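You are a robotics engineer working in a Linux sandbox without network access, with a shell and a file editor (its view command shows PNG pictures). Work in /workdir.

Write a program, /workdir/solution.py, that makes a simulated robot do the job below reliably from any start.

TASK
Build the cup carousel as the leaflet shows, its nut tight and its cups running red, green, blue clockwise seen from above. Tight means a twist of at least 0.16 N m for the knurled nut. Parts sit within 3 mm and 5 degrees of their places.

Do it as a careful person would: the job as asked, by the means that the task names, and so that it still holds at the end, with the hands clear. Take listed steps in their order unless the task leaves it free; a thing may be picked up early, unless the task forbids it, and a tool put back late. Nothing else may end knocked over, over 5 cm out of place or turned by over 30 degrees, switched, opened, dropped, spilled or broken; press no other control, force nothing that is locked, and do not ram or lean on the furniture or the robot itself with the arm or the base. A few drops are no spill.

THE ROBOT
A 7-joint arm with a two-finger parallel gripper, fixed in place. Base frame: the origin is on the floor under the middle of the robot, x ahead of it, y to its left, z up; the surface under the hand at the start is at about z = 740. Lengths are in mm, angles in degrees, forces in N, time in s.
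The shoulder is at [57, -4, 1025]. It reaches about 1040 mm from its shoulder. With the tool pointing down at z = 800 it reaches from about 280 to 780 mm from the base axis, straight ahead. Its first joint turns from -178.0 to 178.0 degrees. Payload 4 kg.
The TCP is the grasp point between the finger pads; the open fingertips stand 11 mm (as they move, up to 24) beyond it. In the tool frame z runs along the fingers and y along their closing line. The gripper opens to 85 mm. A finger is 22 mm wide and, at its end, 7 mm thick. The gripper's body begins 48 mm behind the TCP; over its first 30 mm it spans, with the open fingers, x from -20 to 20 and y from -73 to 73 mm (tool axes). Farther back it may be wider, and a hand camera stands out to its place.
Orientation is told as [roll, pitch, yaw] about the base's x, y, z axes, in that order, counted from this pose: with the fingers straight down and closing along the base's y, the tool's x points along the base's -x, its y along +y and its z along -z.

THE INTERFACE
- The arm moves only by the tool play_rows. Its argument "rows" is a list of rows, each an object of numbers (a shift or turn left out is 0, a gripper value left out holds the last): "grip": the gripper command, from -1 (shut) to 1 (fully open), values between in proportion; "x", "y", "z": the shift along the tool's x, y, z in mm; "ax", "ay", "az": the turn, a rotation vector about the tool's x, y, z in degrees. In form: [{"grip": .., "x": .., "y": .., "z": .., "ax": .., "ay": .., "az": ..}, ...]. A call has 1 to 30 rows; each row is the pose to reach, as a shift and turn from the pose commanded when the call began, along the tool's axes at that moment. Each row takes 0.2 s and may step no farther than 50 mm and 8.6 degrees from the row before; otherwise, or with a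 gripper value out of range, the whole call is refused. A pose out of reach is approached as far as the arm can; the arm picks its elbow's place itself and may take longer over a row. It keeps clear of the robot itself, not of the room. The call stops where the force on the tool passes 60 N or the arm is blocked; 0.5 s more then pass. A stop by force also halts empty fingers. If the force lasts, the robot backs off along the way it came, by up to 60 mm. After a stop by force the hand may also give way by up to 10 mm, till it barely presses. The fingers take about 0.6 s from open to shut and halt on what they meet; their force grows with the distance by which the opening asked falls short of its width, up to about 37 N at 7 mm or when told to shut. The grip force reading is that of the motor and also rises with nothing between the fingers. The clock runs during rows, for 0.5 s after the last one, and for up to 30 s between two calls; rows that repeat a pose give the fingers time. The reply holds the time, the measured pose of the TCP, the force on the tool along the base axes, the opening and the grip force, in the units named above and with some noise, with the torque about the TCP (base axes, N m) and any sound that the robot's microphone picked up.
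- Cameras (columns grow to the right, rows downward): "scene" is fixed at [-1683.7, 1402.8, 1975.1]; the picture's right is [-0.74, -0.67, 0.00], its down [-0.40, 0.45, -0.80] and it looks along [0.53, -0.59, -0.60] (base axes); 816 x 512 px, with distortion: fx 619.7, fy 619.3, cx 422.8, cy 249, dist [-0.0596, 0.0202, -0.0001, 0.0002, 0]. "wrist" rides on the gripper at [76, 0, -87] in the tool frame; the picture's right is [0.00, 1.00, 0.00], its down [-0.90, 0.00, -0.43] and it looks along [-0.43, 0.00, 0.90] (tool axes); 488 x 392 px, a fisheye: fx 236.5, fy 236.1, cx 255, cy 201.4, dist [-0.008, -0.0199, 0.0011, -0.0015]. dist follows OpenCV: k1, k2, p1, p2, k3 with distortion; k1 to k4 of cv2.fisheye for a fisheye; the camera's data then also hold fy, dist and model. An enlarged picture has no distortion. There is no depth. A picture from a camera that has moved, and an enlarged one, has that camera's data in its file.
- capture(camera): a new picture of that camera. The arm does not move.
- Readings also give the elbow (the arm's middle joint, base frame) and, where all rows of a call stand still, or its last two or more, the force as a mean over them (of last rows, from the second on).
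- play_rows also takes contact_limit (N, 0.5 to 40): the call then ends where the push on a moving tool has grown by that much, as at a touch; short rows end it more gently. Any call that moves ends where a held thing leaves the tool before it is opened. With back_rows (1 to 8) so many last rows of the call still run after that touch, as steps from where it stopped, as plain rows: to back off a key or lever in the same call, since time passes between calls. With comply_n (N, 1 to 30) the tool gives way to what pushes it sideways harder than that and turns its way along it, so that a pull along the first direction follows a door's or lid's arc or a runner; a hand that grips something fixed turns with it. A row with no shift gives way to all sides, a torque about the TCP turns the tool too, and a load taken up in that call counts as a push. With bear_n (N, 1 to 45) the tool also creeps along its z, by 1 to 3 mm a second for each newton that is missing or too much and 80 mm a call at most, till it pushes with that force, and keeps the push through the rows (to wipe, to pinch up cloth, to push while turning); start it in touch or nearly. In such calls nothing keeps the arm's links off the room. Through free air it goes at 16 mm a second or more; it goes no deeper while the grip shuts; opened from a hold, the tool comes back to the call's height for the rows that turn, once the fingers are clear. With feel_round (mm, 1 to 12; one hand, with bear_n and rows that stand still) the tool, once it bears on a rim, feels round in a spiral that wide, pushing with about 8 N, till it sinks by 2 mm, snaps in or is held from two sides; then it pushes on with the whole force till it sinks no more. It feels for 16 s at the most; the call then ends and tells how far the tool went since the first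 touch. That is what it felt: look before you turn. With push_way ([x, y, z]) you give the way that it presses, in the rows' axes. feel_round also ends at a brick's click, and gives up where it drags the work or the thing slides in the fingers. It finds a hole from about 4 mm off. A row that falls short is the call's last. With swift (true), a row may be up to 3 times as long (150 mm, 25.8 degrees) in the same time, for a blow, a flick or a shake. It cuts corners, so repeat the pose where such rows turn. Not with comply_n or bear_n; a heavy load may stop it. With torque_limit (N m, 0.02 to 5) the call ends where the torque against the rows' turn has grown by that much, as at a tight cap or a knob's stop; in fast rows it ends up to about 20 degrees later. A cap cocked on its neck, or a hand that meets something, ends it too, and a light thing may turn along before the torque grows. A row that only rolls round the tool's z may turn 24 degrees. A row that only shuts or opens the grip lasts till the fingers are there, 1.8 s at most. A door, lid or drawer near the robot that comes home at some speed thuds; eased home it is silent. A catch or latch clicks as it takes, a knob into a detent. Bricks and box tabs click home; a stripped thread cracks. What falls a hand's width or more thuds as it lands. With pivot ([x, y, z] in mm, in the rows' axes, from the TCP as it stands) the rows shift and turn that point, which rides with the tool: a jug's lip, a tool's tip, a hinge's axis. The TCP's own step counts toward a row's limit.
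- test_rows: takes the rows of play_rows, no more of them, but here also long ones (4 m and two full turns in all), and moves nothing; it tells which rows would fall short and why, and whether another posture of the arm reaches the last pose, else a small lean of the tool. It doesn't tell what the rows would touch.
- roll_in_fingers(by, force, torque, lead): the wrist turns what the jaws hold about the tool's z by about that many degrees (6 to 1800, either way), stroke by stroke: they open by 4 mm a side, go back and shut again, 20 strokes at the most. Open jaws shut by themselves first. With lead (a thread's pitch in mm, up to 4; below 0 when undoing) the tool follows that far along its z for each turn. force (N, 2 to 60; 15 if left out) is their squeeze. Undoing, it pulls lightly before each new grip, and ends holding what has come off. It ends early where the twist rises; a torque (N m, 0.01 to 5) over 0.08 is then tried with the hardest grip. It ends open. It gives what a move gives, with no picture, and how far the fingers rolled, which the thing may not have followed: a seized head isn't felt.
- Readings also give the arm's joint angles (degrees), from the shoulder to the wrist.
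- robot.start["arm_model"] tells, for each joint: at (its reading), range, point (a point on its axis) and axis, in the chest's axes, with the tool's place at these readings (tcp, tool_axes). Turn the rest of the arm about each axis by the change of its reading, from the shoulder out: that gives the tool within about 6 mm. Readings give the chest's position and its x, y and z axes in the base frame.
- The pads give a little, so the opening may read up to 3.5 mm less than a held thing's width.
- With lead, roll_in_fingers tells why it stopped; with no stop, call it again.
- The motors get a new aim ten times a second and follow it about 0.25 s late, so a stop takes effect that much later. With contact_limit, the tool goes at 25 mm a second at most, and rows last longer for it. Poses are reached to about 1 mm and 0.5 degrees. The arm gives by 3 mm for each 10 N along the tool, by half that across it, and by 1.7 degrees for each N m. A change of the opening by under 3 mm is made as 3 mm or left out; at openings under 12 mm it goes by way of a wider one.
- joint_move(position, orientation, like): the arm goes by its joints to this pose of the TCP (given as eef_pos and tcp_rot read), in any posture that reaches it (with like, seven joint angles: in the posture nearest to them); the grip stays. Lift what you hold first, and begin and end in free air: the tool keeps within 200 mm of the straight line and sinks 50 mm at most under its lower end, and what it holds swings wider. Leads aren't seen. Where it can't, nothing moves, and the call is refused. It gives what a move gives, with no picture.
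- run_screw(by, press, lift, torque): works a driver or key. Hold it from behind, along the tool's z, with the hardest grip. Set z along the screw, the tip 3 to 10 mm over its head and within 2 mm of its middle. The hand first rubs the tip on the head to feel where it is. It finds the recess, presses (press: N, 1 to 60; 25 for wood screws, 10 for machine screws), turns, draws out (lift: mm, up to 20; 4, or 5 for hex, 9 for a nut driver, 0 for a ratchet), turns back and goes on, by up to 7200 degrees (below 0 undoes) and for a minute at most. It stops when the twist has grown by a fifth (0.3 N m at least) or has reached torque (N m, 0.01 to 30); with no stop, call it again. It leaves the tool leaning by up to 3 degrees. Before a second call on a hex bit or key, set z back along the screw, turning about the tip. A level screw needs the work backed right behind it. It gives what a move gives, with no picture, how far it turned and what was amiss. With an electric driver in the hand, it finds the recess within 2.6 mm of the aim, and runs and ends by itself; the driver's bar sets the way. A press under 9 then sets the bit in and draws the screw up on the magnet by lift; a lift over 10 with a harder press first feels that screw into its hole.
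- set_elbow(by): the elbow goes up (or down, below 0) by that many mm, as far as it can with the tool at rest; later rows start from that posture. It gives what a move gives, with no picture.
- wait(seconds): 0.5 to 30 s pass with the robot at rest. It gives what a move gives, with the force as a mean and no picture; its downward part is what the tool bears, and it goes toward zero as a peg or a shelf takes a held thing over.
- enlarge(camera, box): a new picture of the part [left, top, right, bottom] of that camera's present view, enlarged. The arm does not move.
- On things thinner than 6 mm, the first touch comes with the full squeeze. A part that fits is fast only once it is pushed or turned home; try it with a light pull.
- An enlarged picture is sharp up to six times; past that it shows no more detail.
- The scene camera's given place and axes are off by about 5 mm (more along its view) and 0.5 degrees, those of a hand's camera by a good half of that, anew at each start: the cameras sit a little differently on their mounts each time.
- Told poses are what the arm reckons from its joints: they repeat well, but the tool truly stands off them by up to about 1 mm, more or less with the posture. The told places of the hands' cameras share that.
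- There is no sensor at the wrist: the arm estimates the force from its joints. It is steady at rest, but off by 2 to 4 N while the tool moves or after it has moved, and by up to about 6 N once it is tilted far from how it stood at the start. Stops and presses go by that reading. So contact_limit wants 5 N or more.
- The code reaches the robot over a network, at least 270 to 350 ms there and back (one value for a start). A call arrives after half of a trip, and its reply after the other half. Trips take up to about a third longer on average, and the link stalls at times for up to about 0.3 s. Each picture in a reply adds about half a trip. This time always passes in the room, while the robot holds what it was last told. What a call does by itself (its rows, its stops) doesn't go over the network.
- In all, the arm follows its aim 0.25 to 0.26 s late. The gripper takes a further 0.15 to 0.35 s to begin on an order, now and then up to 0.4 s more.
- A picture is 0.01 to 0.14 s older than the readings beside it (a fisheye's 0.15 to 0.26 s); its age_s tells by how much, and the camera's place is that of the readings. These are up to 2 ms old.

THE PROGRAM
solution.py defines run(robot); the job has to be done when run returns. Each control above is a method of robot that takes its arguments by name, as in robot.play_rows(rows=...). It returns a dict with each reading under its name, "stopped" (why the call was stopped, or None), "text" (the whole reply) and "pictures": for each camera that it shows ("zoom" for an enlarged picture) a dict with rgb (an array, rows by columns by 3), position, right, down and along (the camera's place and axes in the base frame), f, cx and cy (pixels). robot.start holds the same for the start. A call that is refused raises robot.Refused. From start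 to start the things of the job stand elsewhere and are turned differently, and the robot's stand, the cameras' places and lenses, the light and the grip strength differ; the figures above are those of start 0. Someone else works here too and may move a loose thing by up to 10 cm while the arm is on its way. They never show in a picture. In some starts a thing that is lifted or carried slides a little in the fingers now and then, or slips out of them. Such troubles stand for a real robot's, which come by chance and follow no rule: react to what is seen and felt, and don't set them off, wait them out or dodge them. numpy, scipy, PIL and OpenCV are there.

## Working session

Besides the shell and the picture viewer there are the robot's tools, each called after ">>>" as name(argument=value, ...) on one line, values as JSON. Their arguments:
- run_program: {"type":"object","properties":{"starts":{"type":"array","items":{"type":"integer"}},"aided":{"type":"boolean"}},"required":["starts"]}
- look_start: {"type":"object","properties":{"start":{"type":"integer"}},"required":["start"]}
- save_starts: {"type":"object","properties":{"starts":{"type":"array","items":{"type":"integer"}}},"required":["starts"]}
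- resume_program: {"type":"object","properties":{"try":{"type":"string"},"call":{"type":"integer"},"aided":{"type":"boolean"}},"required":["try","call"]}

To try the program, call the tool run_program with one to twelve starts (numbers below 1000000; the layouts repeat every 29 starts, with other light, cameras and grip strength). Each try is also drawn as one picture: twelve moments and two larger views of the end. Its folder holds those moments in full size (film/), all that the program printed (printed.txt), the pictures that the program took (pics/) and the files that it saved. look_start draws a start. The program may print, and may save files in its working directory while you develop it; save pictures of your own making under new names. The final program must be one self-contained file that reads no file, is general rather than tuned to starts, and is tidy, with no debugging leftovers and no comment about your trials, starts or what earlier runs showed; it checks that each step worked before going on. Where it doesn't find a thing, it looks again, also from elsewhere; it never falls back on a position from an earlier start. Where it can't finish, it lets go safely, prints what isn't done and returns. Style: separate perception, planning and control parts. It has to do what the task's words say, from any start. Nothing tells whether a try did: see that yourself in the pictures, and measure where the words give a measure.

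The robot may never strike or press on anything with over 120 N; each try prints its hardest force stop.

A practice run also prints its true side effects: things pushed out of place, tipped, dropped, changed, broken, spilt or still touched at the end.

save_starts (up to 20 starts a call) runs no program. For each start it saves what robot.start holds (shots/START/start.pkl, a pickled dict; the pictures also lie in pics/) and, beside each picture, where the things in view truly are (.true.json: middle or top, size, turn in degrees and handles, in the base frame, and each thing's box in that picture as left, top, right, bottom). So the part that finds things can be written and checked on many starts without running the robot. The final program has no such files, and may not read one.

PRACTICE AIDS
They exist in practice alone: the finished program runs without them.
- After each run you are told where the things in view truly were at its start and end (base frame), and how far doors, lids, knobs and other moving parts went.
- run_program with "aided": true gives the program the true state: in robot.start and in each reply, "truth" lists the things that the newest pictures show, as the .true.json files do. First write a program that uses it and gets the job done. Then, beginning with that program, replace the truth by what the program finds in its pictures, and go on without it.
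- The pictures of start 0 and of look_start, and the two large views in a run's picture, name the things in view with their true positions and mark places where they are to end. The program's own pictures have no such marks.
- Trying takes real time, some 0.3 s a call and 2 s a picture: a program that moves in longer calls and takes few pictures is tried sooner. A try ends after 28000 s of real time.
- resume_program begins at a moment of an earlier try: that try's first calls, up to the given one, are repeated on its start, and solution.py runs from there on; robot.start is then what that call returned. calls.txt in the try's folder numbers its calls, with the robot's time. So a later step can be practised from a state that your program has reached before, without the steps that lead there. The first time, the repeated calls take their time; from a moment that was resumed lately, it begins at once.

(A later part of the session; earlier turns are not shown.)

```bash
cd /workdir && ls && wc -l src/* && cat src/1_model.py && cat build.sh
```

```text
build.sh
dev
pics
runs
shots
solution.py
src
start0
  203 src/1_model.py
  522 src/2_perception.py
  320 src/3_planning.py
  158 src/4_control.py
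  633 src/5_job.py
 1836 total
"""Builds the cup carousel: cage, six balls, turntable, knurled nut, three cups.

The file has five parts: models of the things and the hand, perception, planning,
control, and the job that ties them together. Lengths are in mm, angles in degrees.
"""
from collections import Counter
from dataclasses import dataclass, replace
from itertools import product

import cv2
import numpy as np
from scipy.ndimage import gaussian_filter1d
from scipy.optimize import least_squares
from scipy.spatial.transform import Rotation

# ======================================================================================
# Models
# ======================================================================================

TABLE_Z = 740.0
UP = np.array([0.0, 0.0, 1.0])


class Trouble(Exception):
    """A step went wrong in a way that another attempt may mend."""


class Blocked(Trouble):
    """The arm did not get where it was sent."""


class GiveUp(Exception):
    """The job cannot be finished."""


def turn(vector):
    """Rotation matrix of a rotation vector in degrees."""
    return Rotation.from_rotvec(vector, degrees=True).as_matrix()


def turn_vector(matrix):
    return Rotation.from_matrix(matrix).as_rotvec(degrees=True)


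def turn_onto(a, b):
    """The smallest rotation that takes the unit vector a to b."""
    axis = np.cross(a, b) + [1e-12, 0, 0]
    size = np.linalg.norm(axis)
    return turn(axis / size * np.degrees(np.arctan2(size, a @ b)))


def unit(vectors):
    return vectors / np.linalg.norm(vectors, axis=-1, keepdims=True)


def level(angle):
    """Level unit vector(s) at an angle from the x axis."""
    angle = np.radians(angle)
    return np.stack([np.cos(angle), np.sin(angle), np.zeros_like(angle)], -1)


def bearing(vector):
    return float(np.degrees(np.arctan2(vector[1], vector[0])))


def wrap(angle, period=360.0):
    return (angle + period / 2) % period - period / 2


def apart(a, b):
    """Level distance between points."""
    return np.linalg.norm(np.asarray(a)[..., :2] - np.asarray(b)[..., :2], axis=-1)


class Pose:
    """A rigid placement: position p and rotation matrix R."""

    def __init__(self, p, R=None):
        self.p = np.array(p, float)
        self.R = np.eye(3) if R is None else R

    def __matmul__(self, other):
        return Pose(self.apply(other.p), self.R @ other.R)

    def inverse(self):
        return Pose(-self.R.T @ self.p, self.R.T)

    def apply(self, points):
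        return np.asarray(points) @ self.R.T + self.p

    def shifted(self, by):
        return Pose(self.p + by, self.R)

    def nudged(self, change):
        """Shifted by change[:3] and turned on the spot by change[3:], in outer axes."""
        return Pose(self.p + change[:3], turn(change[3:]) @ self.R)

    @property
    def axis(self):
        return self.R[:, 2]

    @property
    def lean(self):
        """Angle between the z axis and straight up."""
        return float(np.degrees(np.arccos(np.clip(self.axis[2], -1, 1))))


@dataclass(frozen=True)
class Ring:
    """A circular edge in a part's own frame, whose origin is the middle of its underside."""
    radius: float
    z: float
    x: float = 0.0
    y: float = 0.0


@dataclass(frozen=True)
class Part:
    name: str
    cue: str            # the way it stands out from the table, see View.cue
    radius: float
    near_edge: float    # height of its outline on the side that faces the camera
    far_edge: float     # and on the side that faces away
    solids: tuple       # (radius, height) of the cylinders that enclose it
    rings: tuple        # edges about its axis
    grip_width: float
    grip_low: float     # the fingertips go no lower than this
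    sockets: tuple = ()  # holes or pockets, counter-clockwise

    @property
    def height(self):
        return max(height for _, height in self.solids)


def socket_circle(count, pitch_radius, radius, z):
    middles = pitch_radius * level(np.arange(count) * 360 / count)
    return tuple(Ring(radius, z, x, y) for x, y, _ in middles)


RACE, BASE_RIM = Ring(55.6, 16.3), Ring(71.75, 13.7)
BASE = Part("base", "dark", 72, 0, 14, ((72, 17), (9, 70)), (RACE, BASE_RIM), 16, 30)
CAGE = Part("ball cage", "yellow", 58.7, 0, 5.3, ((59, 5.5), (15, 15.5)),
            (Ring(58.55, 5.3), Ring(14.5, 15.3), Ring(9.13, 15.1)), 30, 7.0,
            socket_circle(6, 41.7, 10.55, 4.8))
TURNTABLE = Part("turntable", "light", 84, 9, 9, ((84, 9), (17, 23.5)),
                 (Ring(83.8, 8.9), Ring(16.92, 22.7), Ring(8.23, 22.6)), 34, 10.8,
                 socket_circle(3, 55.9, 20.55, 8.0))
NUT = Part("nut", "dark", 14.7, 0, 16, ((15, 16),),
           (Ring(14.5, 15.9), Ring(5.15, 15.9), Ring(4.33, 15.0)), 29.5, 4.0)
CUPS = tuple(Part(colour + " cup", colour, 20, 0, 44, ((20, 45),),
                  (Ring(19.86, 44.3), Ring(16.84, 44.3)), 40, 22.0)
             for colour in ("red", "green", "blue"))
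BALL = Part("ball", "grey", 10, 10, 10, ((10, 20),), (Ring(10, 0),), 20, 6.0)
# A ball's rim mirrors what it lies on; this is the grey patch that is left in its middle.
BALL_GLEAM = replace(BALL, radius=8.4, near_edge=12.5, far_edge=12.5)
REST = Part("ball rest", "wood", 77, 0, 14, ((77, 14), (60, 31)), (), 0, 0)

# Heights of the parts' feet above the table in the finished carousel.
SEAT = {BASE: 0.0, CAGE: 20.0, BALL: 17.0, TURNTABLE: 37.0, NUT: 62.0, **dict.fromkeys(CUPS, 40.7)}
STUD_TOP = 70.0
BALL_ON_REST = 11.0
THREAD_PITCH = 1.25


def turned_over(part, pose):
    """The pose that fills the same space with the part's ends swapped."""
    return Pose(pose.apply(part.height * UP), turn_onto(UP, -pose.axis))


def on_table(pose):
    return pose.lean < 4 and abs(pose.p[2] - TABLE_Z) < 3


FULLY_OPEN = 85.0
FINGER_HALF_WIDTH = 11.0
FINGERS_DOWN = np.diag([-1.0, 1.0, -1.0])


def tip_reach(gap):
    """How far the fingertips stand beyond the TCP; they swing on a parallel linkage."""
    sine = gap / 114.0 - 0.098
    return 57.0 * np.sqrt(1 - sine ** 2) - 32.7


def in_hand_outline(y, z, gap):
    """Whether these points of the tool's y-z plane (y from its middle) lie on the hand or just beside it."""
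    tip, half = tip_reach(gap), gap / 2
    inner = np.interp(z, [-40, tip - 30], [min(12.0, half - 2), half - 2])
    outer = half + np.interp(tip - z, [18, 34, 48], [11, 22, 50])
    return (z < -40) | ((z < tip + 3) & (y > inner) & (y < outer))


def hand_points(gap):
    """Points on the outside of the hand, in the tool frame."""
    tip, half = tip_reach(gap), gap / 2
    slabs = [(tip, 11, half, half + 7), (tip - 18, 11, half, half + 9),
             (tip - 36, 14, half, half + 20), (tip - 50, 20, 0, half + 30),
             (-45, 20, 0, 73), (-80, 38, 0, 66), (-115, 40, 0, 40), (-160, 47, 0, 47)]
    points = [(x, side * y, z) for z, depth, inner, outer in slabs
              for x in np.linspace(-depth, depth, 5) for side in (-1, 1)
              for y in np.linspace(inner, outer, 2 + int((outer - inner) / 14))]
    points += [(x, y, z) for x in (55, 78, 100) for y in (-25, 0, 25) for z in (-68, -105)]
    return np.array(points, float)
#!/bin/bash
cd /workdir
if [ "$1" = final ]; then cat src/[1-9]*.py > solution.py
else (cat src/[1-9]*.py; echo; python3 -c "print('_PLAN_SRC =', repr(open('dev/plan_${1:-none}.py').read()))"; cat dev/debug.py) > solution.py; fi
python3 -c "import ast;ast.parse(open('solution.py').read())" && wc -l solution.py
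```

```bash
cd /workdir && cat src/4_control.py
```

```text
# ======================================================================================
# Control
# ======================================================================================

ROW_TIME = 0.2


class Arm:
    """Moves the arm in base-frame poses and watches what it holds."""

    def __init__(self, robot):
        self.robot, self.reading = robot, robot.start
        self.reach = Reach(robot.start)
        self.aim = self.pose
        self.grip = 1.0             # the last gripper command
        self.load_width = None      # the width of what the fingers should be holding

    @property
    def pose(self):
        rotation = Rotation.from_euler("xyz", self.reading["tcp_rot"], degrees=True).as_matrix()
        return Pose(self.reading["eef_pos"], rotation @ FINGERS_DOWN)

    @property
    def gap(self):
        return self.reading["finger_gap"]

    def holds(self, width):
        return -4.5 < self.gap - width < 2.5 and self.reading["finger_force"] > 5

    def call(self, control, **arguments):
        """Runs a control that moves the arm; tells whether it was stopped on the way."""
        self.reading = getattr(self.robot, control)(**arguments)
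        stopped = bool(self.reading["stopped"])
        self_steered = "bear_n" in arguments or control not in ("play_rows", "wait")
        if stopped or self_steered or "out of reach" in self.reading["text"]:
            self.aim = self.pose
        if self.load_width is not None and not self.holds(self.load_width):
            if abs(self.gap - self.load_width) < 8:
                self.reading = self.robot.play_rows(rows=[{"grip": self.grip}])
            if not self.holds(self.load_width):
                self.load_width, self.aim = None, self.pose
                raise Trouble("a part slipped out of the fingers")
        return stopped

    def play(self, poses, **options):
        back, rows = self.aim.inverse(), []
        for pose in poses:
            step = back @ pose
            values = np.r_[step.p, turn_vector(step.R)].tolist()
            rows.append(dict(zip(("x", "y", "z", "ax", "ay", "az"), values)))
        self.aim = poses[-1]
        return self.call("play_rows", rows=rows, **options)

    def follow(self, path, speed, **options):
        """Goes through the poses, easing in and out; tells whether it was stopped on the way."""
        path = [self.aim] + list(path)
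        spans = [max(np.linalg.norm(b.p - a.p) / speed, np.linalg.norm(turn_vector(a.R.T @ b.R)) / 26, 1e-6)
                 for a, b in zip(path, path[1:])]
        times = np.r_[0, np.cumsum(spans)]

        def pose_at(time):
            i = min(np.searchsorted(times, time, "right") - 1, len(spans) - 1)
            share, a, b = (time - times[i]) / spans[i], path[i], path[i + 1]
            return Pose(a.p + share * (b.p - a.p), a.R @ turn(share * turn_vector(a.R.T @ b.R)))

        calls = int(np.ceil(times[-1] / (28 * ROW_TIME)))
        rows = max(2, int(np.ceil(times[-1] / calls / ROW_TIME)))
        shares = np.arange(1, rows + 1) / rows
        if "contact_limit" not in options:
            shares = shares * shares * (3 - 2 * shares)
        for index in range(calls):
            poses = [pose_at((index + share) * times[-1] / calls) for share in shares]
            if self.play(poses + poses[-1:], **options):
                return True
        return False

    def move(self, path, speed=130):
        """Goes through free air and makes sure that it got there."""
        if self.follow(path, speed) or np.linalg.norm(self.pose.p - path[-1].p) > 5:
            raise Blocked("the arm did not get to its place")
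        # This keeps the record of the commanded pose from drifting away from the readings.
        self.aim = self.aim.nudged(0.4 * np.r_[self.pose.p - self.aim.p, turn_vector(self.pose.R @ self.aim.R.T)])

    def travel(self, pose):
        if self.is_tangled():
            self.untangle(self.reach.azimuth(pose.p))
        self.move(plan_travel(self.reach, self.aim, pose))

    def settle(self, pose, speed=40):
        """Moves to the pose and corrects until the hand stands close to it."""
        self.move([pose], speed)
        for _ in range(3):
            if apart(self.pose.p, pose.p) < 0.4:
                break
            self.move([pose], speed)

    def lower(self, pose, touch=7, speed=15, **options):
        """Moves gently toward the pose until something is touched; tells how far short it ends."""
        for _ in range(4):
            height = self.pose.p[2]
            stopped = self.follow([pose], speed, contact_limit=touch, **options)
            if not stopped or height - self.pose.p[2] < 1.5 or self.pose.p[2] - pose.p[2] < 5:
                break
        return self.pose.p[2] - pose.p[2]

    def set_gap(self, gap):
        self.load_width = None
        if abs(gap - self.gap) < 1.5 and self.reading["finger_force"] < 2:
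            return
        self.grip = float(np.clip(2 * gap / FULLY_OPEN - 1, -1, 1))
        self.call("play_rows", rows=[{"grip": self.grip}])

    def grasp(self, width, squeeze):
        before = self.gap
        self.set_gap(width - squeeze)
        if not self.holds(width):
            self.call("wait", seconds=0.5)
        if not self.holds(width):
            self.set_gap(before)
            raise Trouble("the fingers did not close on the part")
        self.load_width = width

    def turn_pressing(self, angle, push):
        """Turns clockwise about the upright tool axis while bearing down."""
        start, rows = self.aim, int(abs(angle) / 20)
        self.play([Pose(start.p, turn(-angle * row / rows * UP) @ start.R) for row in range(1, rows + 1)],
                  bear_n=push)

    def screw(self, torque):
        """Rolls a nut down its thread, stroke by stroke: (how far, whether the twist rose to `torque`)."""
        self.load_width = None
        self.call("roll_in_fingers", by=1800, force=15, torque=torque, lead=THREAD_PITCH)
        return self.reading["fingers rolled"], "rose to the torque" in (self.reading["stopped"] or "")

    def unscrew(self):
        """Rolls a nut back up its thread; tells whether it has come off."""
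        self.call("roll_in_fingers", by=-1800, force=30, lead=-THREAD_PITCH)
        return self.holds(NUT.grip_width)

    def rise(self, height=TRAVEL_HEIGHT):
        """Lifts the hand as far toward this height as the arm can."""
        self.follow([raised(self.reach, self.aim, height)], 70)
        self.aim = self.pose

    def is_tangled(self):
        joints = self.reading["joint angles"]
        return abs(joints[2]) > 60 or abs(joints[4]) > 95 or joints[5] < 5 or abs(joints[6]) > 155

    def untangle(self, azimuth):
        """Brings the elbow up, with the hand high above everything on the table."""
        self.rise(180)
        self.follow([relaxed(self.reach, self.aim, self.reading["joint angles"][6])], 70)
        pose = overview(self.reach, azimuth)
        orientation = Rotation.from_matrix(pose.R @ FINGERS_DOWN).as_euler("xyz", degrees=True)
        self.call("joint_move", position=pose.p.tolist(), orientation=orientation.tolist(),
                  like=self.reach.joints(pose).tolist())
```

```bash
cd /workdir && cat src/5_job.py | head -330
```

```text
# ======================================================================================
# The job
# ======================================================================================

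LOOSE_PARTS = (CAGE, REST, TURNTABLE, NUT) + CUPS
# Azimuths, distance from the shoulder and tilt of the overviews that make up a sweep.
SWEEPS = (((65, 35, 5, -25), 390, 30), ((-50, -20, 10, 40, 70, 100), 430, 12),
          ((90, 60, 30, 0, -30, -60), 470, 38))
# Turn of the hand, height and sideways shift of the views that calibrate the camera.
CALIBRATION_VIEWS = ((-60, 230, -70), (-120, 135, 0), (0, 140, -60), (120, 135, 0), (60, 230, 70), (0, 140, 60))
NUT_TORQUE = 0.3
# A nut that comes tight after less turning than this has not reached its seat.
NUT_LEAST_TURN = 360 * (STUD_TOP - SEAT[NUT] - 3.5) / THREAD_PITCH
MOST_STEPS, MOST_REPEATS = 70, 8


class Scout:
    """Takes the camera to where it is needed and keeps track of where things are."""

    def __init__(self, robot, arm):
        self.robot, self.arm, self.reach = robot, arm, arm.reach
        self.camera = WristCamera(robot.start["pictures"]["wrist"], arm.pose)
        self.table = self.mirror = None
        self.loose = {}         # part -> pose, for what is not yet fixed on the carousel
        self.lost = None        # a loose part that has to be looked for
        self.spare_balls = []   # feet of the balls on the rest
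        self.board = []         # the rest's exact shape, as solids
        self.slips = []         # spots of the table over which a ball has slipped out, the latest first
        self.base = None        # the base's foot
        self.top, self.top_pose = BASE, None    # the uppermost disc on the spindle
        self.contents = []      # what sits in each of its holes or pockets

    # ---- pictures ----

    def picture(self, points):
        box = self.camera.box_around(self.arm.pose, points)
        return View(self.robot.enlarge(camera="wrist", box=box)["pictures"]["zoom"], self.camera, self.arm.gap)

    def look(self, foot, radius, height=0.0):
        rim = foot + radius * level(np.arange(0.0, 360, 20))
        return self.picture(np.vstack([rim, rim + height * UP]))

    def hover(self, target, distance, offset=0):
        self.arm.travel(plan_look(self.reach, target, distance, offset))
        self.arm.set_gap(FULLY_OPEN)

    def sweep(self, azimuths, distance, tilt):
        views = []
        for azimuth in azimuths:
            self.arm.travel(overview(self.reach, azimuth, distance, tilt))
            window = [(-56, -19, 100), (56, -19, 100), (0, -101, 100), (0, 23, 100)]
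            views.append(self.picture((self.arm.pose @ self.camera.on_tool).apply(window)))
        return views

    def circle(self, spot):
        """Views of a spot on the table from three sides."""
        views = []
        for offset in (-80, 0, 80):
            self.hover(spot, 200, offset)
            views.append(self.look(spot, 170))
        return views

    def look_into(self, cup, pose):
        middle = pose.apply(cup.height / 2 * UP)
        self.arm.travel(plan_look_into(self.reach, middle, pose.axis))
        return self.look(middle, cup.height)

    # ---- getting ready ----

    def survey(self):
        """Finds the base, the bare table round it and all loose parts."""
        views = []
        for sweep in SWEEPS:
            views += self.sweep(*sweep)
            self.base = best_place(views, BASE)
            if self.base is None:
                continue
            self.camera.white = table_colour(min(views, key=lambda view: apart(view.middle, self.base)), self.base)
            self.table = TableMap(views, self.base)
            self.table.add(self.base, BASE.radius + 20)
            for part in LOOSE_PARTS:
                self.note(part, best_place(views, part, self.table))
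            if len(self.loose) == len(LOOSE_PARTS):
                return
        missing = [part.name for part in LOOSE_PARTS if part not in self.loose]
        raise Trouble("not found: " + (BASE.name if self.base is None else ", ".join(missing)))

    def calibrate(self):
        """Learns how the camera sits on the hand by looking at the base from several sides."""
        views, feet = [], []
        for offset, distance, aside in CALIBRATION_VIEWS:
            self.hover(self.base + aside * level(self.reach.azimuth(self.base) + offset + 90), distance, offset)
            view = self.look(self.base, BASE.radius + 25, 20)
            pose = locate(view, BASE, feet[-1] if feet else self.base, 20, (RACE,), SHIFTING)
            if pose is not None:
                views.append(view)
                feet.append(pose.p)
        if len(views) < len(CALIBRATION_VIEWS) - 1:
            raise Trouble("the base was not where it had been seen")
        correction, base, misfit = calibrate(views, feet)
        if misfit > 0.8:
            raise Trouble("the views of the base disagree")
        self.camera.correction, self.base = correction, base

    # ---- loose parts ----

    def note(self, part, foot):
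        if foot is not None:
            self.loose[part] = Pose([*foot[:2], TABLE_Z])
            self.table.add(foot, part.radius + 12)

    def refresh(self, view):
        """Follows the loose parts in this view that have been moved."""
        for part, pose in self.loose.items():
            if on_table(pose) and view.sees(pose.p + part.radius * level(np.arange(0.0, 360, 45))).all():
                near = best_place([view], part, None, pose.p, part.radius + 20 if part is REST else 15)
                self.note(part, best_place([view], part, self.table, pose.p, 170) if near is None else near)

    def search_upright(self, part, last):
        """Where an upright part is that was at `last`: nearby, or else anywhere on the table."""
        self.hover(last, 240)
        foot = best_place([self.look(last, 220)], part, self.table, last, 200)
        for sweep in SWEEPS:
            if foot is None:
                foot = best_place(self.sweep(*sweep), part, self.table, last, 500)
        return foot

    def find(self, part):
        """The pose of a part that has been moved or has fallen."""
        last = self.loose[part]
        for index, spot in enumerate(plan_search(self.reach, last.p, self.table)):
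            views = self.circle(spot)
            for view, cup in product(views, CUPS if part is NUT else ()):
                view.cover(cup, self.loose[cup])     # a cup's dark inside looks like the nut
            pose = locate_fallen(views, part, spot)
            if pose is not None and part in CUPS:
                return with_mouth_found([self.look_into(part, pose)] if 60 < pose.lean < 120 else views, part, pose)
            if pose is not None:
                # The nut's two faces look alike, so it is taken to face as it last did.
                return turned_over(part, pose) if part is NUT and pose.axis @ last.axis < 0 else pose
            foot = self.search_upright(part, spot) if index == 0 else None
            if foot is not None:
                return Pose(foot)
        raise GiveUp("the %s cannot be found" % part.name)

    def find_spare_balls(self):
        """Looks where the rest is and which balls still lie on it."""
        for _ in range(3):
            last = self.loose[REST].p
            self.hover(last, 150)
            self.refresh(self.look(last, 160))
            view = self.look(last, 90, 30)
            rest = best_place([view], REST, None, last, 100)
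            if rest is not None and apart(rest, last) < 25:
                break
            self.note(REST, self.search_upright(REST, last))
        rest = self.loose[REST].p
        self.spare_balls = locate_balls(view, rest + BALL_ON_REST * UP, 65)
        cells = level_grid(rest + REST.far_edge * UP, REST.radius, 5).reshape(-1, 3)
        self.board = [(x, y, 2.5, z) for x, y, z in cells[shows_wood(view, cells)]]
        if self.mirror is None and self.spare_balls:
            self.mirror = BallMirror(view, self.spare_balls)

    def find_stray_ball(self, everywhere):
        """The foot of a ball that lies neither in the cage nor in the rest, or None."""
        if self.mirror is None:
            return None
        known = self.spare_balls + list(self.sockets)
        spots = self.slips + [self.loose[REST].p, self.base]
        spots += list(plan_search(self.reach, spots[0], self.table)[1:] if everywhere else [])
        supports = ((self.seat(CAGE) + CAGE.far_edge * UP, CAGE.radius),
                    (self.base + BASE.far_edge * UP, BASE.radius),
                    (self.loose[REST].p + REST.far_edge * UP, REST.radius))
        for spot in spots:
            views = self.circle(spot)
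            for middle, half in ((spot, 200),) + supports:
                foot = self.mirror.locate(views, middle, half, 0.55, known)
                if foot is not None:
                    return foot
        return None

    def look_again(self, part, place):
        """The pose of a part on the table or of a ball in the rest as seen from close by, or None."""
        if part is BALL and abs(place.p[2] - TABLE_Z - BALL_ON_REST) < 0.5:
            return next(map(Pose, locate_balls(self.look(place.p, 24, 20), place.p, 6)), None)
        if part is not BALL and on_table(place):
            return locate(self.look(place.p, part.radius + 14, part.height), part, place.p, 6)
        return place

    # ---- the carousel ----

    def seat(self, part, place=None):
        """Where the part's foot belongs: on the spindle's axis, or at the given place."""
        return np.r_[(self.base if place is None else place)[:2], TABLE_Z + SEAT[part]]

    @property
    def sockets(self):
        if not self.top.sockets:
            return np.zeros((0, 3))
        return self.top_pose.apply([(ring.x, ring.y, 0) for ring in self.top.sockets])

    def is_on_stud(self, part):
        """Nothing but the stud can bear an upright nut at its height."""
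        pose = self.loose[part]
        return part is NUT and pose.lean < 8 and -4 < pose.p[2] - self.seat(NUT)[2] < STUD_TOP - SEAT[NUT] + 3

    def misplaced(self):
        """A part that has been let go, but is neither on the table nor where it belongs."""
        return next((part for part, pose in self.loose.items()
                     if not (on_table(pose) or part in self.contents or self.is_on_stud(part))), None)

    def inspect(self):
        """Looks how far the carousel has got."""
        self.hover(self.seat(self.top), 150)
        view = self.look(self.base, TURNTABLE.radius + 18, SEAT[self.top] + 30)
        following = CAGE if self.top is BASE else TURNTABLE
        seated = following in self.loose and locate_seated(view, following, self.seat(following), 4)
        if seated:
            self.top, self.top_pose, self.contents = following, seated, []
            del self.loose[following]
        pose = locate(view, self.top, self.seat(self.top), 15)
        if pose is not None and self.top.sockets:
            pose = locate_sockets(view, self.top, pose)
        if pose is None:
            self.lost = self.misplaced()
            self.find_carousel()
            raise Trouble("the carousel was not where it had been seen")
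        self.base, self.top_pose = self.seat(BASE, pose.p), pose
        if self.top is CAGE:
            self.contents = [BALL if holds_ball(view, hole) else None for hole in self.sockets]
        elif self.top is TURNTABLE:
            self.contents = [self.cup_in(view, pocket) for pocket in self.sockets]
        self.lost = self.misplaced()

    def cup_in(self, view, pocket):
        for cup in CUPS:
            pose = locate_seated(view, cup, self.seat(cup, pocket))
            if pose is not None:
                self.loose[cup] = pose
                return cup
        return None

    def find_carousel(self):
        part = TURNTABLE if self.top is TURNTABLE else BASE
        foot = self.search_upright(part, self.seat(part))
        if foot is not None:
            self.follow_carousel(foot)

    def follow_carousel(self, foot):
        """Notes that the carousel, with all that is on it, now stands there."""
        shift = self.seat(BASE, foot) - self.base
        self.base = self.base + shift
        self.table.add(self.base, BASE.radius + 20)
        self.top_pose = self.top_pose and self.top_pose.shifted(shift)
        self.loose = {part: pose if on_table(pose) else pose.shifted(shift) for part, pose in self.loose.items()}

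    @property
    def clutter(self):
        """The loose parts on the table, as solids."""
        return [solid for part, pose in self.loose.items() if on_table(pose) for solid in solids_of(part, pose)]

    def obstacles(self, but):
        """Everything else that stands on the table, as solids; for a ball, the rest in detail."""
        stack = [BASE, CAGE, TURNTABLE]
        fixed = stack[:stack.index(self.top) + 1] + ([] if NUT in self.loose else [NUT])
        things = [(part, Pose(self.seat(part))) for part in fixed] + list(self.loose.items())
        things = [(part, pose) for part, pose in things if part is not (REST if but is BALL else but)]
        things += [(BALL, Pose(self.seat(BALL, hole))) for hole, part in zip(self.sockets, self.contents)
                   if part is BALL]
        things += [(BALL, Pose(foot)) for foot in self.spare_balls if but is BALL]
        solids = [solid for part, pose in things for solid in solids_of(part, pose)]
        return solids + self.board if but is BALL else solids


class Handler:
    """Picks parts up, carries them and sets them down."""

    def __init__(self, arm, scout):
        self.arm, self.scout, self.reach = arm, scout, arm.reach
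        self.part = self.held = None    # what is held, and its pose in the tool frame
        self.origin = None              # where it was taken from

    @property
    def load(self):
        return self.arm.pose @ self.held

    @property
    def tilt(self):
        """The lean of the fingers at which the held part is upright."""
        return float(np.degrees(np.arctan2(self.held.axis[0], -self.held.axis[2])))

    def pick(self, part, goal, tilts=TILTS):
        """Takes a part from the table with a grip that suits the goal."""
        arm, scout = self.arm, self.scout
        for _ in range(3):
            last = scout.loose[part]
            _, heading, tilt = plan_grip(self.reach, part, last, scout.obstacles(part), goal, tilts)
            grip = grip_on(part, last, heading, tilt)
            arm.travel(self.reach.within(grip.shifted(-LOOK_BACK * grip.axis + 25 * np.sin(np.radians(tilt)) * UP)))
            arm.set_gap(FULLY_OPEN)
            scout.refresh(scout.look(last.p, 160))
            if apart(scout.loose[part].p, last.p) > 15:
                continue
            place = locate(scout.look(last.p, part.radius + 22, part.height), part, scout.loose[part].p)
            if place is None:
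                break
            _, heading = easiest_heading(self.reach, part, place, tilt, scout.obstacles(part))
            if self.take(part, place, heading, tilt):
                return
        scout.lost = part
        raise Trouble("the %s is not where it was" % part.name)

    def take(self, part, place, heading, tilt, aside=0.0):
        """Closes in on a part and grips it; tells whether it was still there."""
        arm = self.arm
        grip = grip_on(part, place.shifted(aside), heading, tilt)
        back = (part.height - part.grip_low + 14) / min(grip.axis[2], -0.5) * grip.axis
        arm.travel(grip.shifted(back + 25 * UP))
        arm.set_gap(part.grip_width + 14)
        arm.move([grip.shifted(back)], 60)
        place = self.scout.look_again(part, place)
        if place is None:
            return False
        grip = grip_on(part, place.shifted(aside), heading, tilt)
        arm.move([grip.shifted(back)], 40)
        if arm.lower(grip, speed=22) > 2.5:
            self.scout.lost = part if part in self.scout.loose else None
            raise Trouble("the fingers met something on the way down to the %s" % part.name)
```

```bash
cd /workdir && cat src/5_job.py | tail -n +331
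```

```text
        arm.grasp(part.grip_width, 5 if part in CUPS else part.grip_width)
        held = arm.pose.inverse() @ place
        self.part, self.held, self.origin = part, held.shifted([0, -held.p[1], 0]), place.p
        return True

    def upright_at(self, foot, heading=None):
        """The tool pose for setting the held part down at `foot`; by default, the easiest."""
        if heading is None:
            _, heading = easiest_heading(self.reach, self.part, Pose(foot), self.tilt, self.scout.obstacles(self.part))
        return tool_for(self.held, foot, hand_rotation(heading, self.tilt))

    def carry(self, foot, height, heading=None):
        """Brings the held part, upright, to this height above `foot`."""
        end = self.upright_at(foot, heading).shifted(height * UP)
        obstacles = self.scout.obstacles(self.part)
        path = plan_carry(self.reach, self.arm.aim, end, self.part, self.held, obstacles, self.scout.table)
        self.arm.move(path[:1], 40)
        self.arm.move(path[1:], 40 if self.part is BALL else 70)

    def measure_grip(self):
        """Looks how the part sits in the fingers; tells whether that could be seen."""
        view = self.scout.look(self.load.p, self.part.radius + 13, self.part.height)
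        held = locate_held(view, self.part, self.held)
        self.held = held or self.held
        return held is not None

    def check_grip(self):
        if not self.measure_grip() or self.load.lean > 8:
            raise Trouble("the %s does not sit in the fingers as it should" % self.part.name)

    def check_target(self, foot):
        """Measures afresh, with the hand in place, where this spot on the carousel is."""
        scout = self.scout
        view = scout.look(scout.seat(scout.top), scout.top.radius + 10, 10)
        view.cover(self.part, view.tool @ self.held)
        pose = confirm_sockets(view, scout.top, scout.top_pose)
        if pose is None:
            raise Trouble("the carousel is not where it was")
        return (pose @ scout.top_pose.inverse()).apply(foot)

    def holding_at(self, foot):
        return tool_for(self.held, foot, self.arm.aim.R)

    def set_onto(self, foot, entry, touch, speed, **options):
        """Lowers the part from `entry` above `foot` until it bears; tells how far above it stays."""
        self.arm.settle(self.holding_at(foot + entry * UP))
        return self.arm.lower(self.holding_at(foot - 3 * UP), touch, speed, **options) - 3

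    def release(self, extra=12):
        """Opens the fingers, notes where the part is left, and backs away."""
        part, self.part = self.part, None
        if part in self.scout.loose:
            self.scout.loose[part] = self.load
        self.arm.set_gap(part.grip_width + extra)
        self.arm.move([self.arm.aim.shifted(-20 * self.arm.aim.axis + 25 * UP)], 50)

    def park(self):
        """Stands the held part on a free spot of the table; a ball goes back where it lay.

        If the grip does not allow that, the part is laid on its side, where a second grip will.
        """
        arm, scout, part, load = self.arm, self.scout, self.part, self.load
        upright = -30 < self.tilt < 68
        obstacles = scout.obstacles(part)
        spot = self.origin if part is BALL else plan_parking(self.reach, part, load.p, obstacles, scout.table)
        end = self.upright_at(spot) if upright else plan_lying(self.reach, part, self.held, self.tilt, spot, obstacles)
        if load.lean > 6:
            height = TABLE_Z + 135 + part.radius * np.sin(np.radians(load.lean))
            path = plan_swing(self.reach, arm.aim, end.shifted(16 * UP), height)
            arm.move(path[:1], 30)
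            arm.move(path[1:], 60)
        else:
            self.carry(spot, 16)
        arm.lower(end.shifted(-3 * UP), 6)
        self.release()
        if part in scout.loose and upright:
            scout.note(part, spot)
        scout.lost = None if upright else part

    def after_slip(self):
        """Leaves the place where a part has slipped out, so that it can be looked for."""
        self.scout.lost = self.part if self.part in self.scout.loose else None
        if self.part is BALL:
            self.scout.slips.insert(0, np.r_[self.load.p[:2], TABLE_Z])
        self.arm.follow([self.arm.aim.shifted(15 * UP)], 30)
        self.release(0)

    def let_go(self):
        """Ends with empty hands: what is held is lowered until it rests on something."""
        if self.arm.load_width is not None:
            self.arm.lower(self.arm.pose.shifted((TABLE_Z - 3 - self.load.p[2]) * UP), 6)
            self.release()
        self.arm.rise(200)


class Builder:
    """The steps of the leaflet; a look at the carousel after each one tells which comes next."""

    def __init__(self, robot):
        self.arm = Arm(robot)
        self.reach, self.scout = self.arm.reach, Scout(robot, self.arm)
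        self.hand = Handler(self.arm, self.scout)
        self.ready = self.nut_tight = False
        self.nut_turned = 0.0   # since it was put on the stud

    def draw_closer(self, shift):
        """Slides the carousel over the table by its spindle or the hub on it."""
        arm, scout = self.arm, self.scout
        place = Pose(scout.seat(scout.top))
        _, heading, tilt = plan_grip(self.reach, scout.top, place, scout.obstacles(scout.top))
        if not self.hand.take(scout.top, place, heading, tilt):
            raise Trouble("the carousel is no longer there")
        arm.follow([arm.aim.shifted(shift)], 15)
        scout.follow_carousel(self.hand.load.p)
        self.hand.release(20)

    def mount_disc(self, part):
        """Slides the cage or the turntable down the spindle."""
        hand, seat = self.hand, self.scout.seat(part)
        hand.pick(part, seat)
        hand.carry(seat, STUD_TOP - SEAT[part] + 16)
        hand.check_grip()
        # A disc that is well on the spindle slides the last few mm by itself.
        if hand.set_onto(seat, STUD_TOP - SEAT[part] + 3, 14, 15, comply_n=2) > 10:
            raise Trouble("the %s stuck above its seat" % part.name)
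        hand.release()

    def take_ball(self, holes):
        """Takes a ball that has strayed, or else one from the rest; tells which hole it is for."""
        scout = self.scout
        scout.find_spare_balls()
        spare = scout.spare_balls
        foot = scout.find_stray_ball(everywhere=not spare) if len(spare) < len(holes) else None
        if foot is None and not spare:
            raise GiveUp("a ball cannot be found")
        if foot is None:
            foot = spare.pop(int(apart(spare, scout.base).argmin()))
        obstacles = scout.obstacles(BALL)
        hole, aside = max(holes, key=lambda hole: apart(hole, foot)), room_for_fingers(foot, obstacles)
        _, heading, tilt = plan_grip(self.reach, BALL, Pose(foot + aside), obstacles, hole)
        if not self.hand.take(BALL, Pose(foot), heading, tilt, aside):
            raise Trouble("the ball is no longer there")
        return hole

    def mount_ball(self):
        scout, hand = self.scout, self.hand
        hole = self.take_ball([scout.seat(BALL, hole) for hole, part in zip(scout.sockets, scout.contents)
                               if part is None])
        hand.carry(hole, 16)
        hole = hand.check_target(hole)
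        self.arm.move([hand.holding_at(hole + 11 * UP)], 40)
        self.arm.lower(hand.holding_at(hole + 3 * UP), 6)
        hand.release(8)

    def put_nut_on_stud(self, heading):
        scout, hand = self.scout, self.hand
        stud = scout.base + STUD_TOP * UP
        if plan_grip(self.reach, NUT, scout.loose[NUT], scout.obstacles(NUT), None, (0,))[0] > 60:
            hand.pick(NUT, None)
            hand.park()
        hand.pick(NUT, stud, (0,))
        hand.carry(stud, 14, heading)
        hand.check_grip()
        above = hand.set_onto(hand.check_target(stud) - 2 * UP, 5, 6, 6)
        if above > 2.7:
            raise Trouble("the nut stuck above the stud")
        if above < -1.7:
            hand.park()
            scout.loose[NUT], scout.lost = turned_over(NUT, scout.loose[NUT]), NUT
            raise Trouble("the nut finds no thread this way up")

    def mount_nut(self):
        """Starts the nut on its thread and rolls it down until it is tight."""
        arm, scout, hand = self.arm, self.scout, self.hand
        heading = self.reach.azimuth(scout.base) + 120
        if not scout.is_on_stud(NUT):
            self.nut_turned = 0.0
            self.put_nut_on_stud(heading)
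        else:
            hand.take(NUT, Pose([*scout.base[:2], scout.loose[NUT].p[2]]), heading, 0)
        arm.turn_pressing(240, 5)
        for _ in range(6):
            turned, tight = arm.screw(NUT_TORQUE)
            self.nut_turned += turned
            if tight or hand.load.p[2] < scout.seat(NUT)[2] - 2:
                break
        jammed = tight and self.nut_turned < NUT_LEAST_TURN
        if jammed and any(arm.unscrew() for _ in range(4)):
            arm.load_width = NUT.grip_width
            raise Trouble("the nut jammed on its thread")
        hand.release()
        if jammed or not tight:
            scout.lost = NUT
            raise Trouble("the nut did not come tight on its seat")
        self.nut_tight = True
        del scout.loose[NUT]

    def mount_cup(self, cup, index):
        hand = self.hand
        pocket = self.scout.seat(cup, self.scout.sockets[index])
        hand.pick(cup, pocket)
        hand.carry(pocket, 24)
        hand.check_grip()
        if hand.set_onto(hand.check_target(pocket), 8, 6, 8) > 2.5:
            raise Trouble("the %s stuck above its pocket" % cup.name)
        hand.release()

    def retrieve(self, part):
        """Finds a part and, unless it stands there already, stands it on the table."""
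        scout = self.scout
        pose = scout.loose[part] = scout.find(part)
        if on_table(pose) or scout.is_on_stud(part):
            scout.note(part, pose.p if on_table(pose) else None)
            scout.lost = None
            return
        cost, heading, tilt = plan_grip(self.reach, part, pose, scout.obstacles(part), None, TILTS + ODD_TILTS)
        if cost > 200:
            raise Trouble("the %s lies where the fingers cannot get at it" % part.name)
        self.hand.take(part, pose, heading, tilt)
        self.hand.park()

    def next_step(self):
        """The first step that the carousel still lacks, as a function, or None."""
        scout = self.scout
        if scout.lost is not None:
            return lambda: self.retrieve(scout.lost)
        if scout.top is CAGE:
            return self.mount_ball if None in scout.contents else lambda: self.mount_disc(TURNTABLE)
        if not self.nut_tight:
            shift = plan_drag(self.reach, scout.base, scout.clutter, scout.table)
            if shift is not None:
                return lambda: self.draw_closer(shift)
            return self.mount_nut if scout.top is TURNTABLE else lambda: self.mount_disc(CAGE)
        for cup, index in zip(CUPS, plan_pockets(self.reach, scout.sockets, scout.contents)):
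            if cup in scout.contents and scout.contents[index] is not cup:
                return lambda: self.retrieve(cup)
            if cup not in scout.contents:
                return lambda: self.mount_cup(cup, index)
        return None

    def recover(self, trouble):
        """Frees the hand after a step went wrong."""
        arm, hand = self.arm, self.hand
        arm.aim = arm.pose
        if hand.part is not None and arm.load_width is None:
            hand.after_slip()
        elif hand.part is not None:
            if hand.part is not BALL:
                hand.measure_grip()
            hand.park()
        arm.rise()
        if isinstance(trouble, Blocked):
            arm.untangle(self.reach.azimuth(arm.pose.p))

    def advance(self):
        """Does the next step; tells whether there was none left."""
        if not self.ready:
            self.scout.survey()
            self.scout.calibrate()
            self.scout.find_spare_balls()
            self.ready = True
        if self.scout.lost is None:
            self.scout.inspect()
        step = self.next_step()
        if step is not None:
            step()
        return step is None

    def build(self):
        trouble, repeats = None, Counter()
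        for _ in range(MOST_STEPS):
            try:
                if trouble is not None:
                    self.recover(trouble)
                    trouble = None
                if self.advance():
                    return
            except Trouble as error:
                trouble = error
                repeats[str(error)] += 1
                if repeats[str(error)] > MOST_REPEATS:
                    raise GiveUp(str(error))
                print("Trying again: %s." % error)
        raise GiveUp("too many attempts failed")

    def undone(self):
        top, contents = self.scout.top, self.scout.contents
        done = {"ball cage": top is not BASE, "balls": top is TURNTABLE or contents.count(BALL) == 6,
                "turntable": top is TURNTABLE, "nut": self.nut_tight, **{cup.name: cup in contents for cup in CUPS}}
        return [name for name in done if not done[name]]


def run(robot):
    builder = Builder(robot)
    try:
        builder.build()
        print("The carousel is built.")
    except (GiveUp, robot.Refused) as reason:
        print("Stopped: %s. Not done: %s." % (reason, ", ".join(builder.undone()) or "the last check"))
    try:
        builder.hand.let_go()
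    except (Trouble, robot.Refused) as reason:
        print("The hand could not be taken clear: %s." % reason)
```

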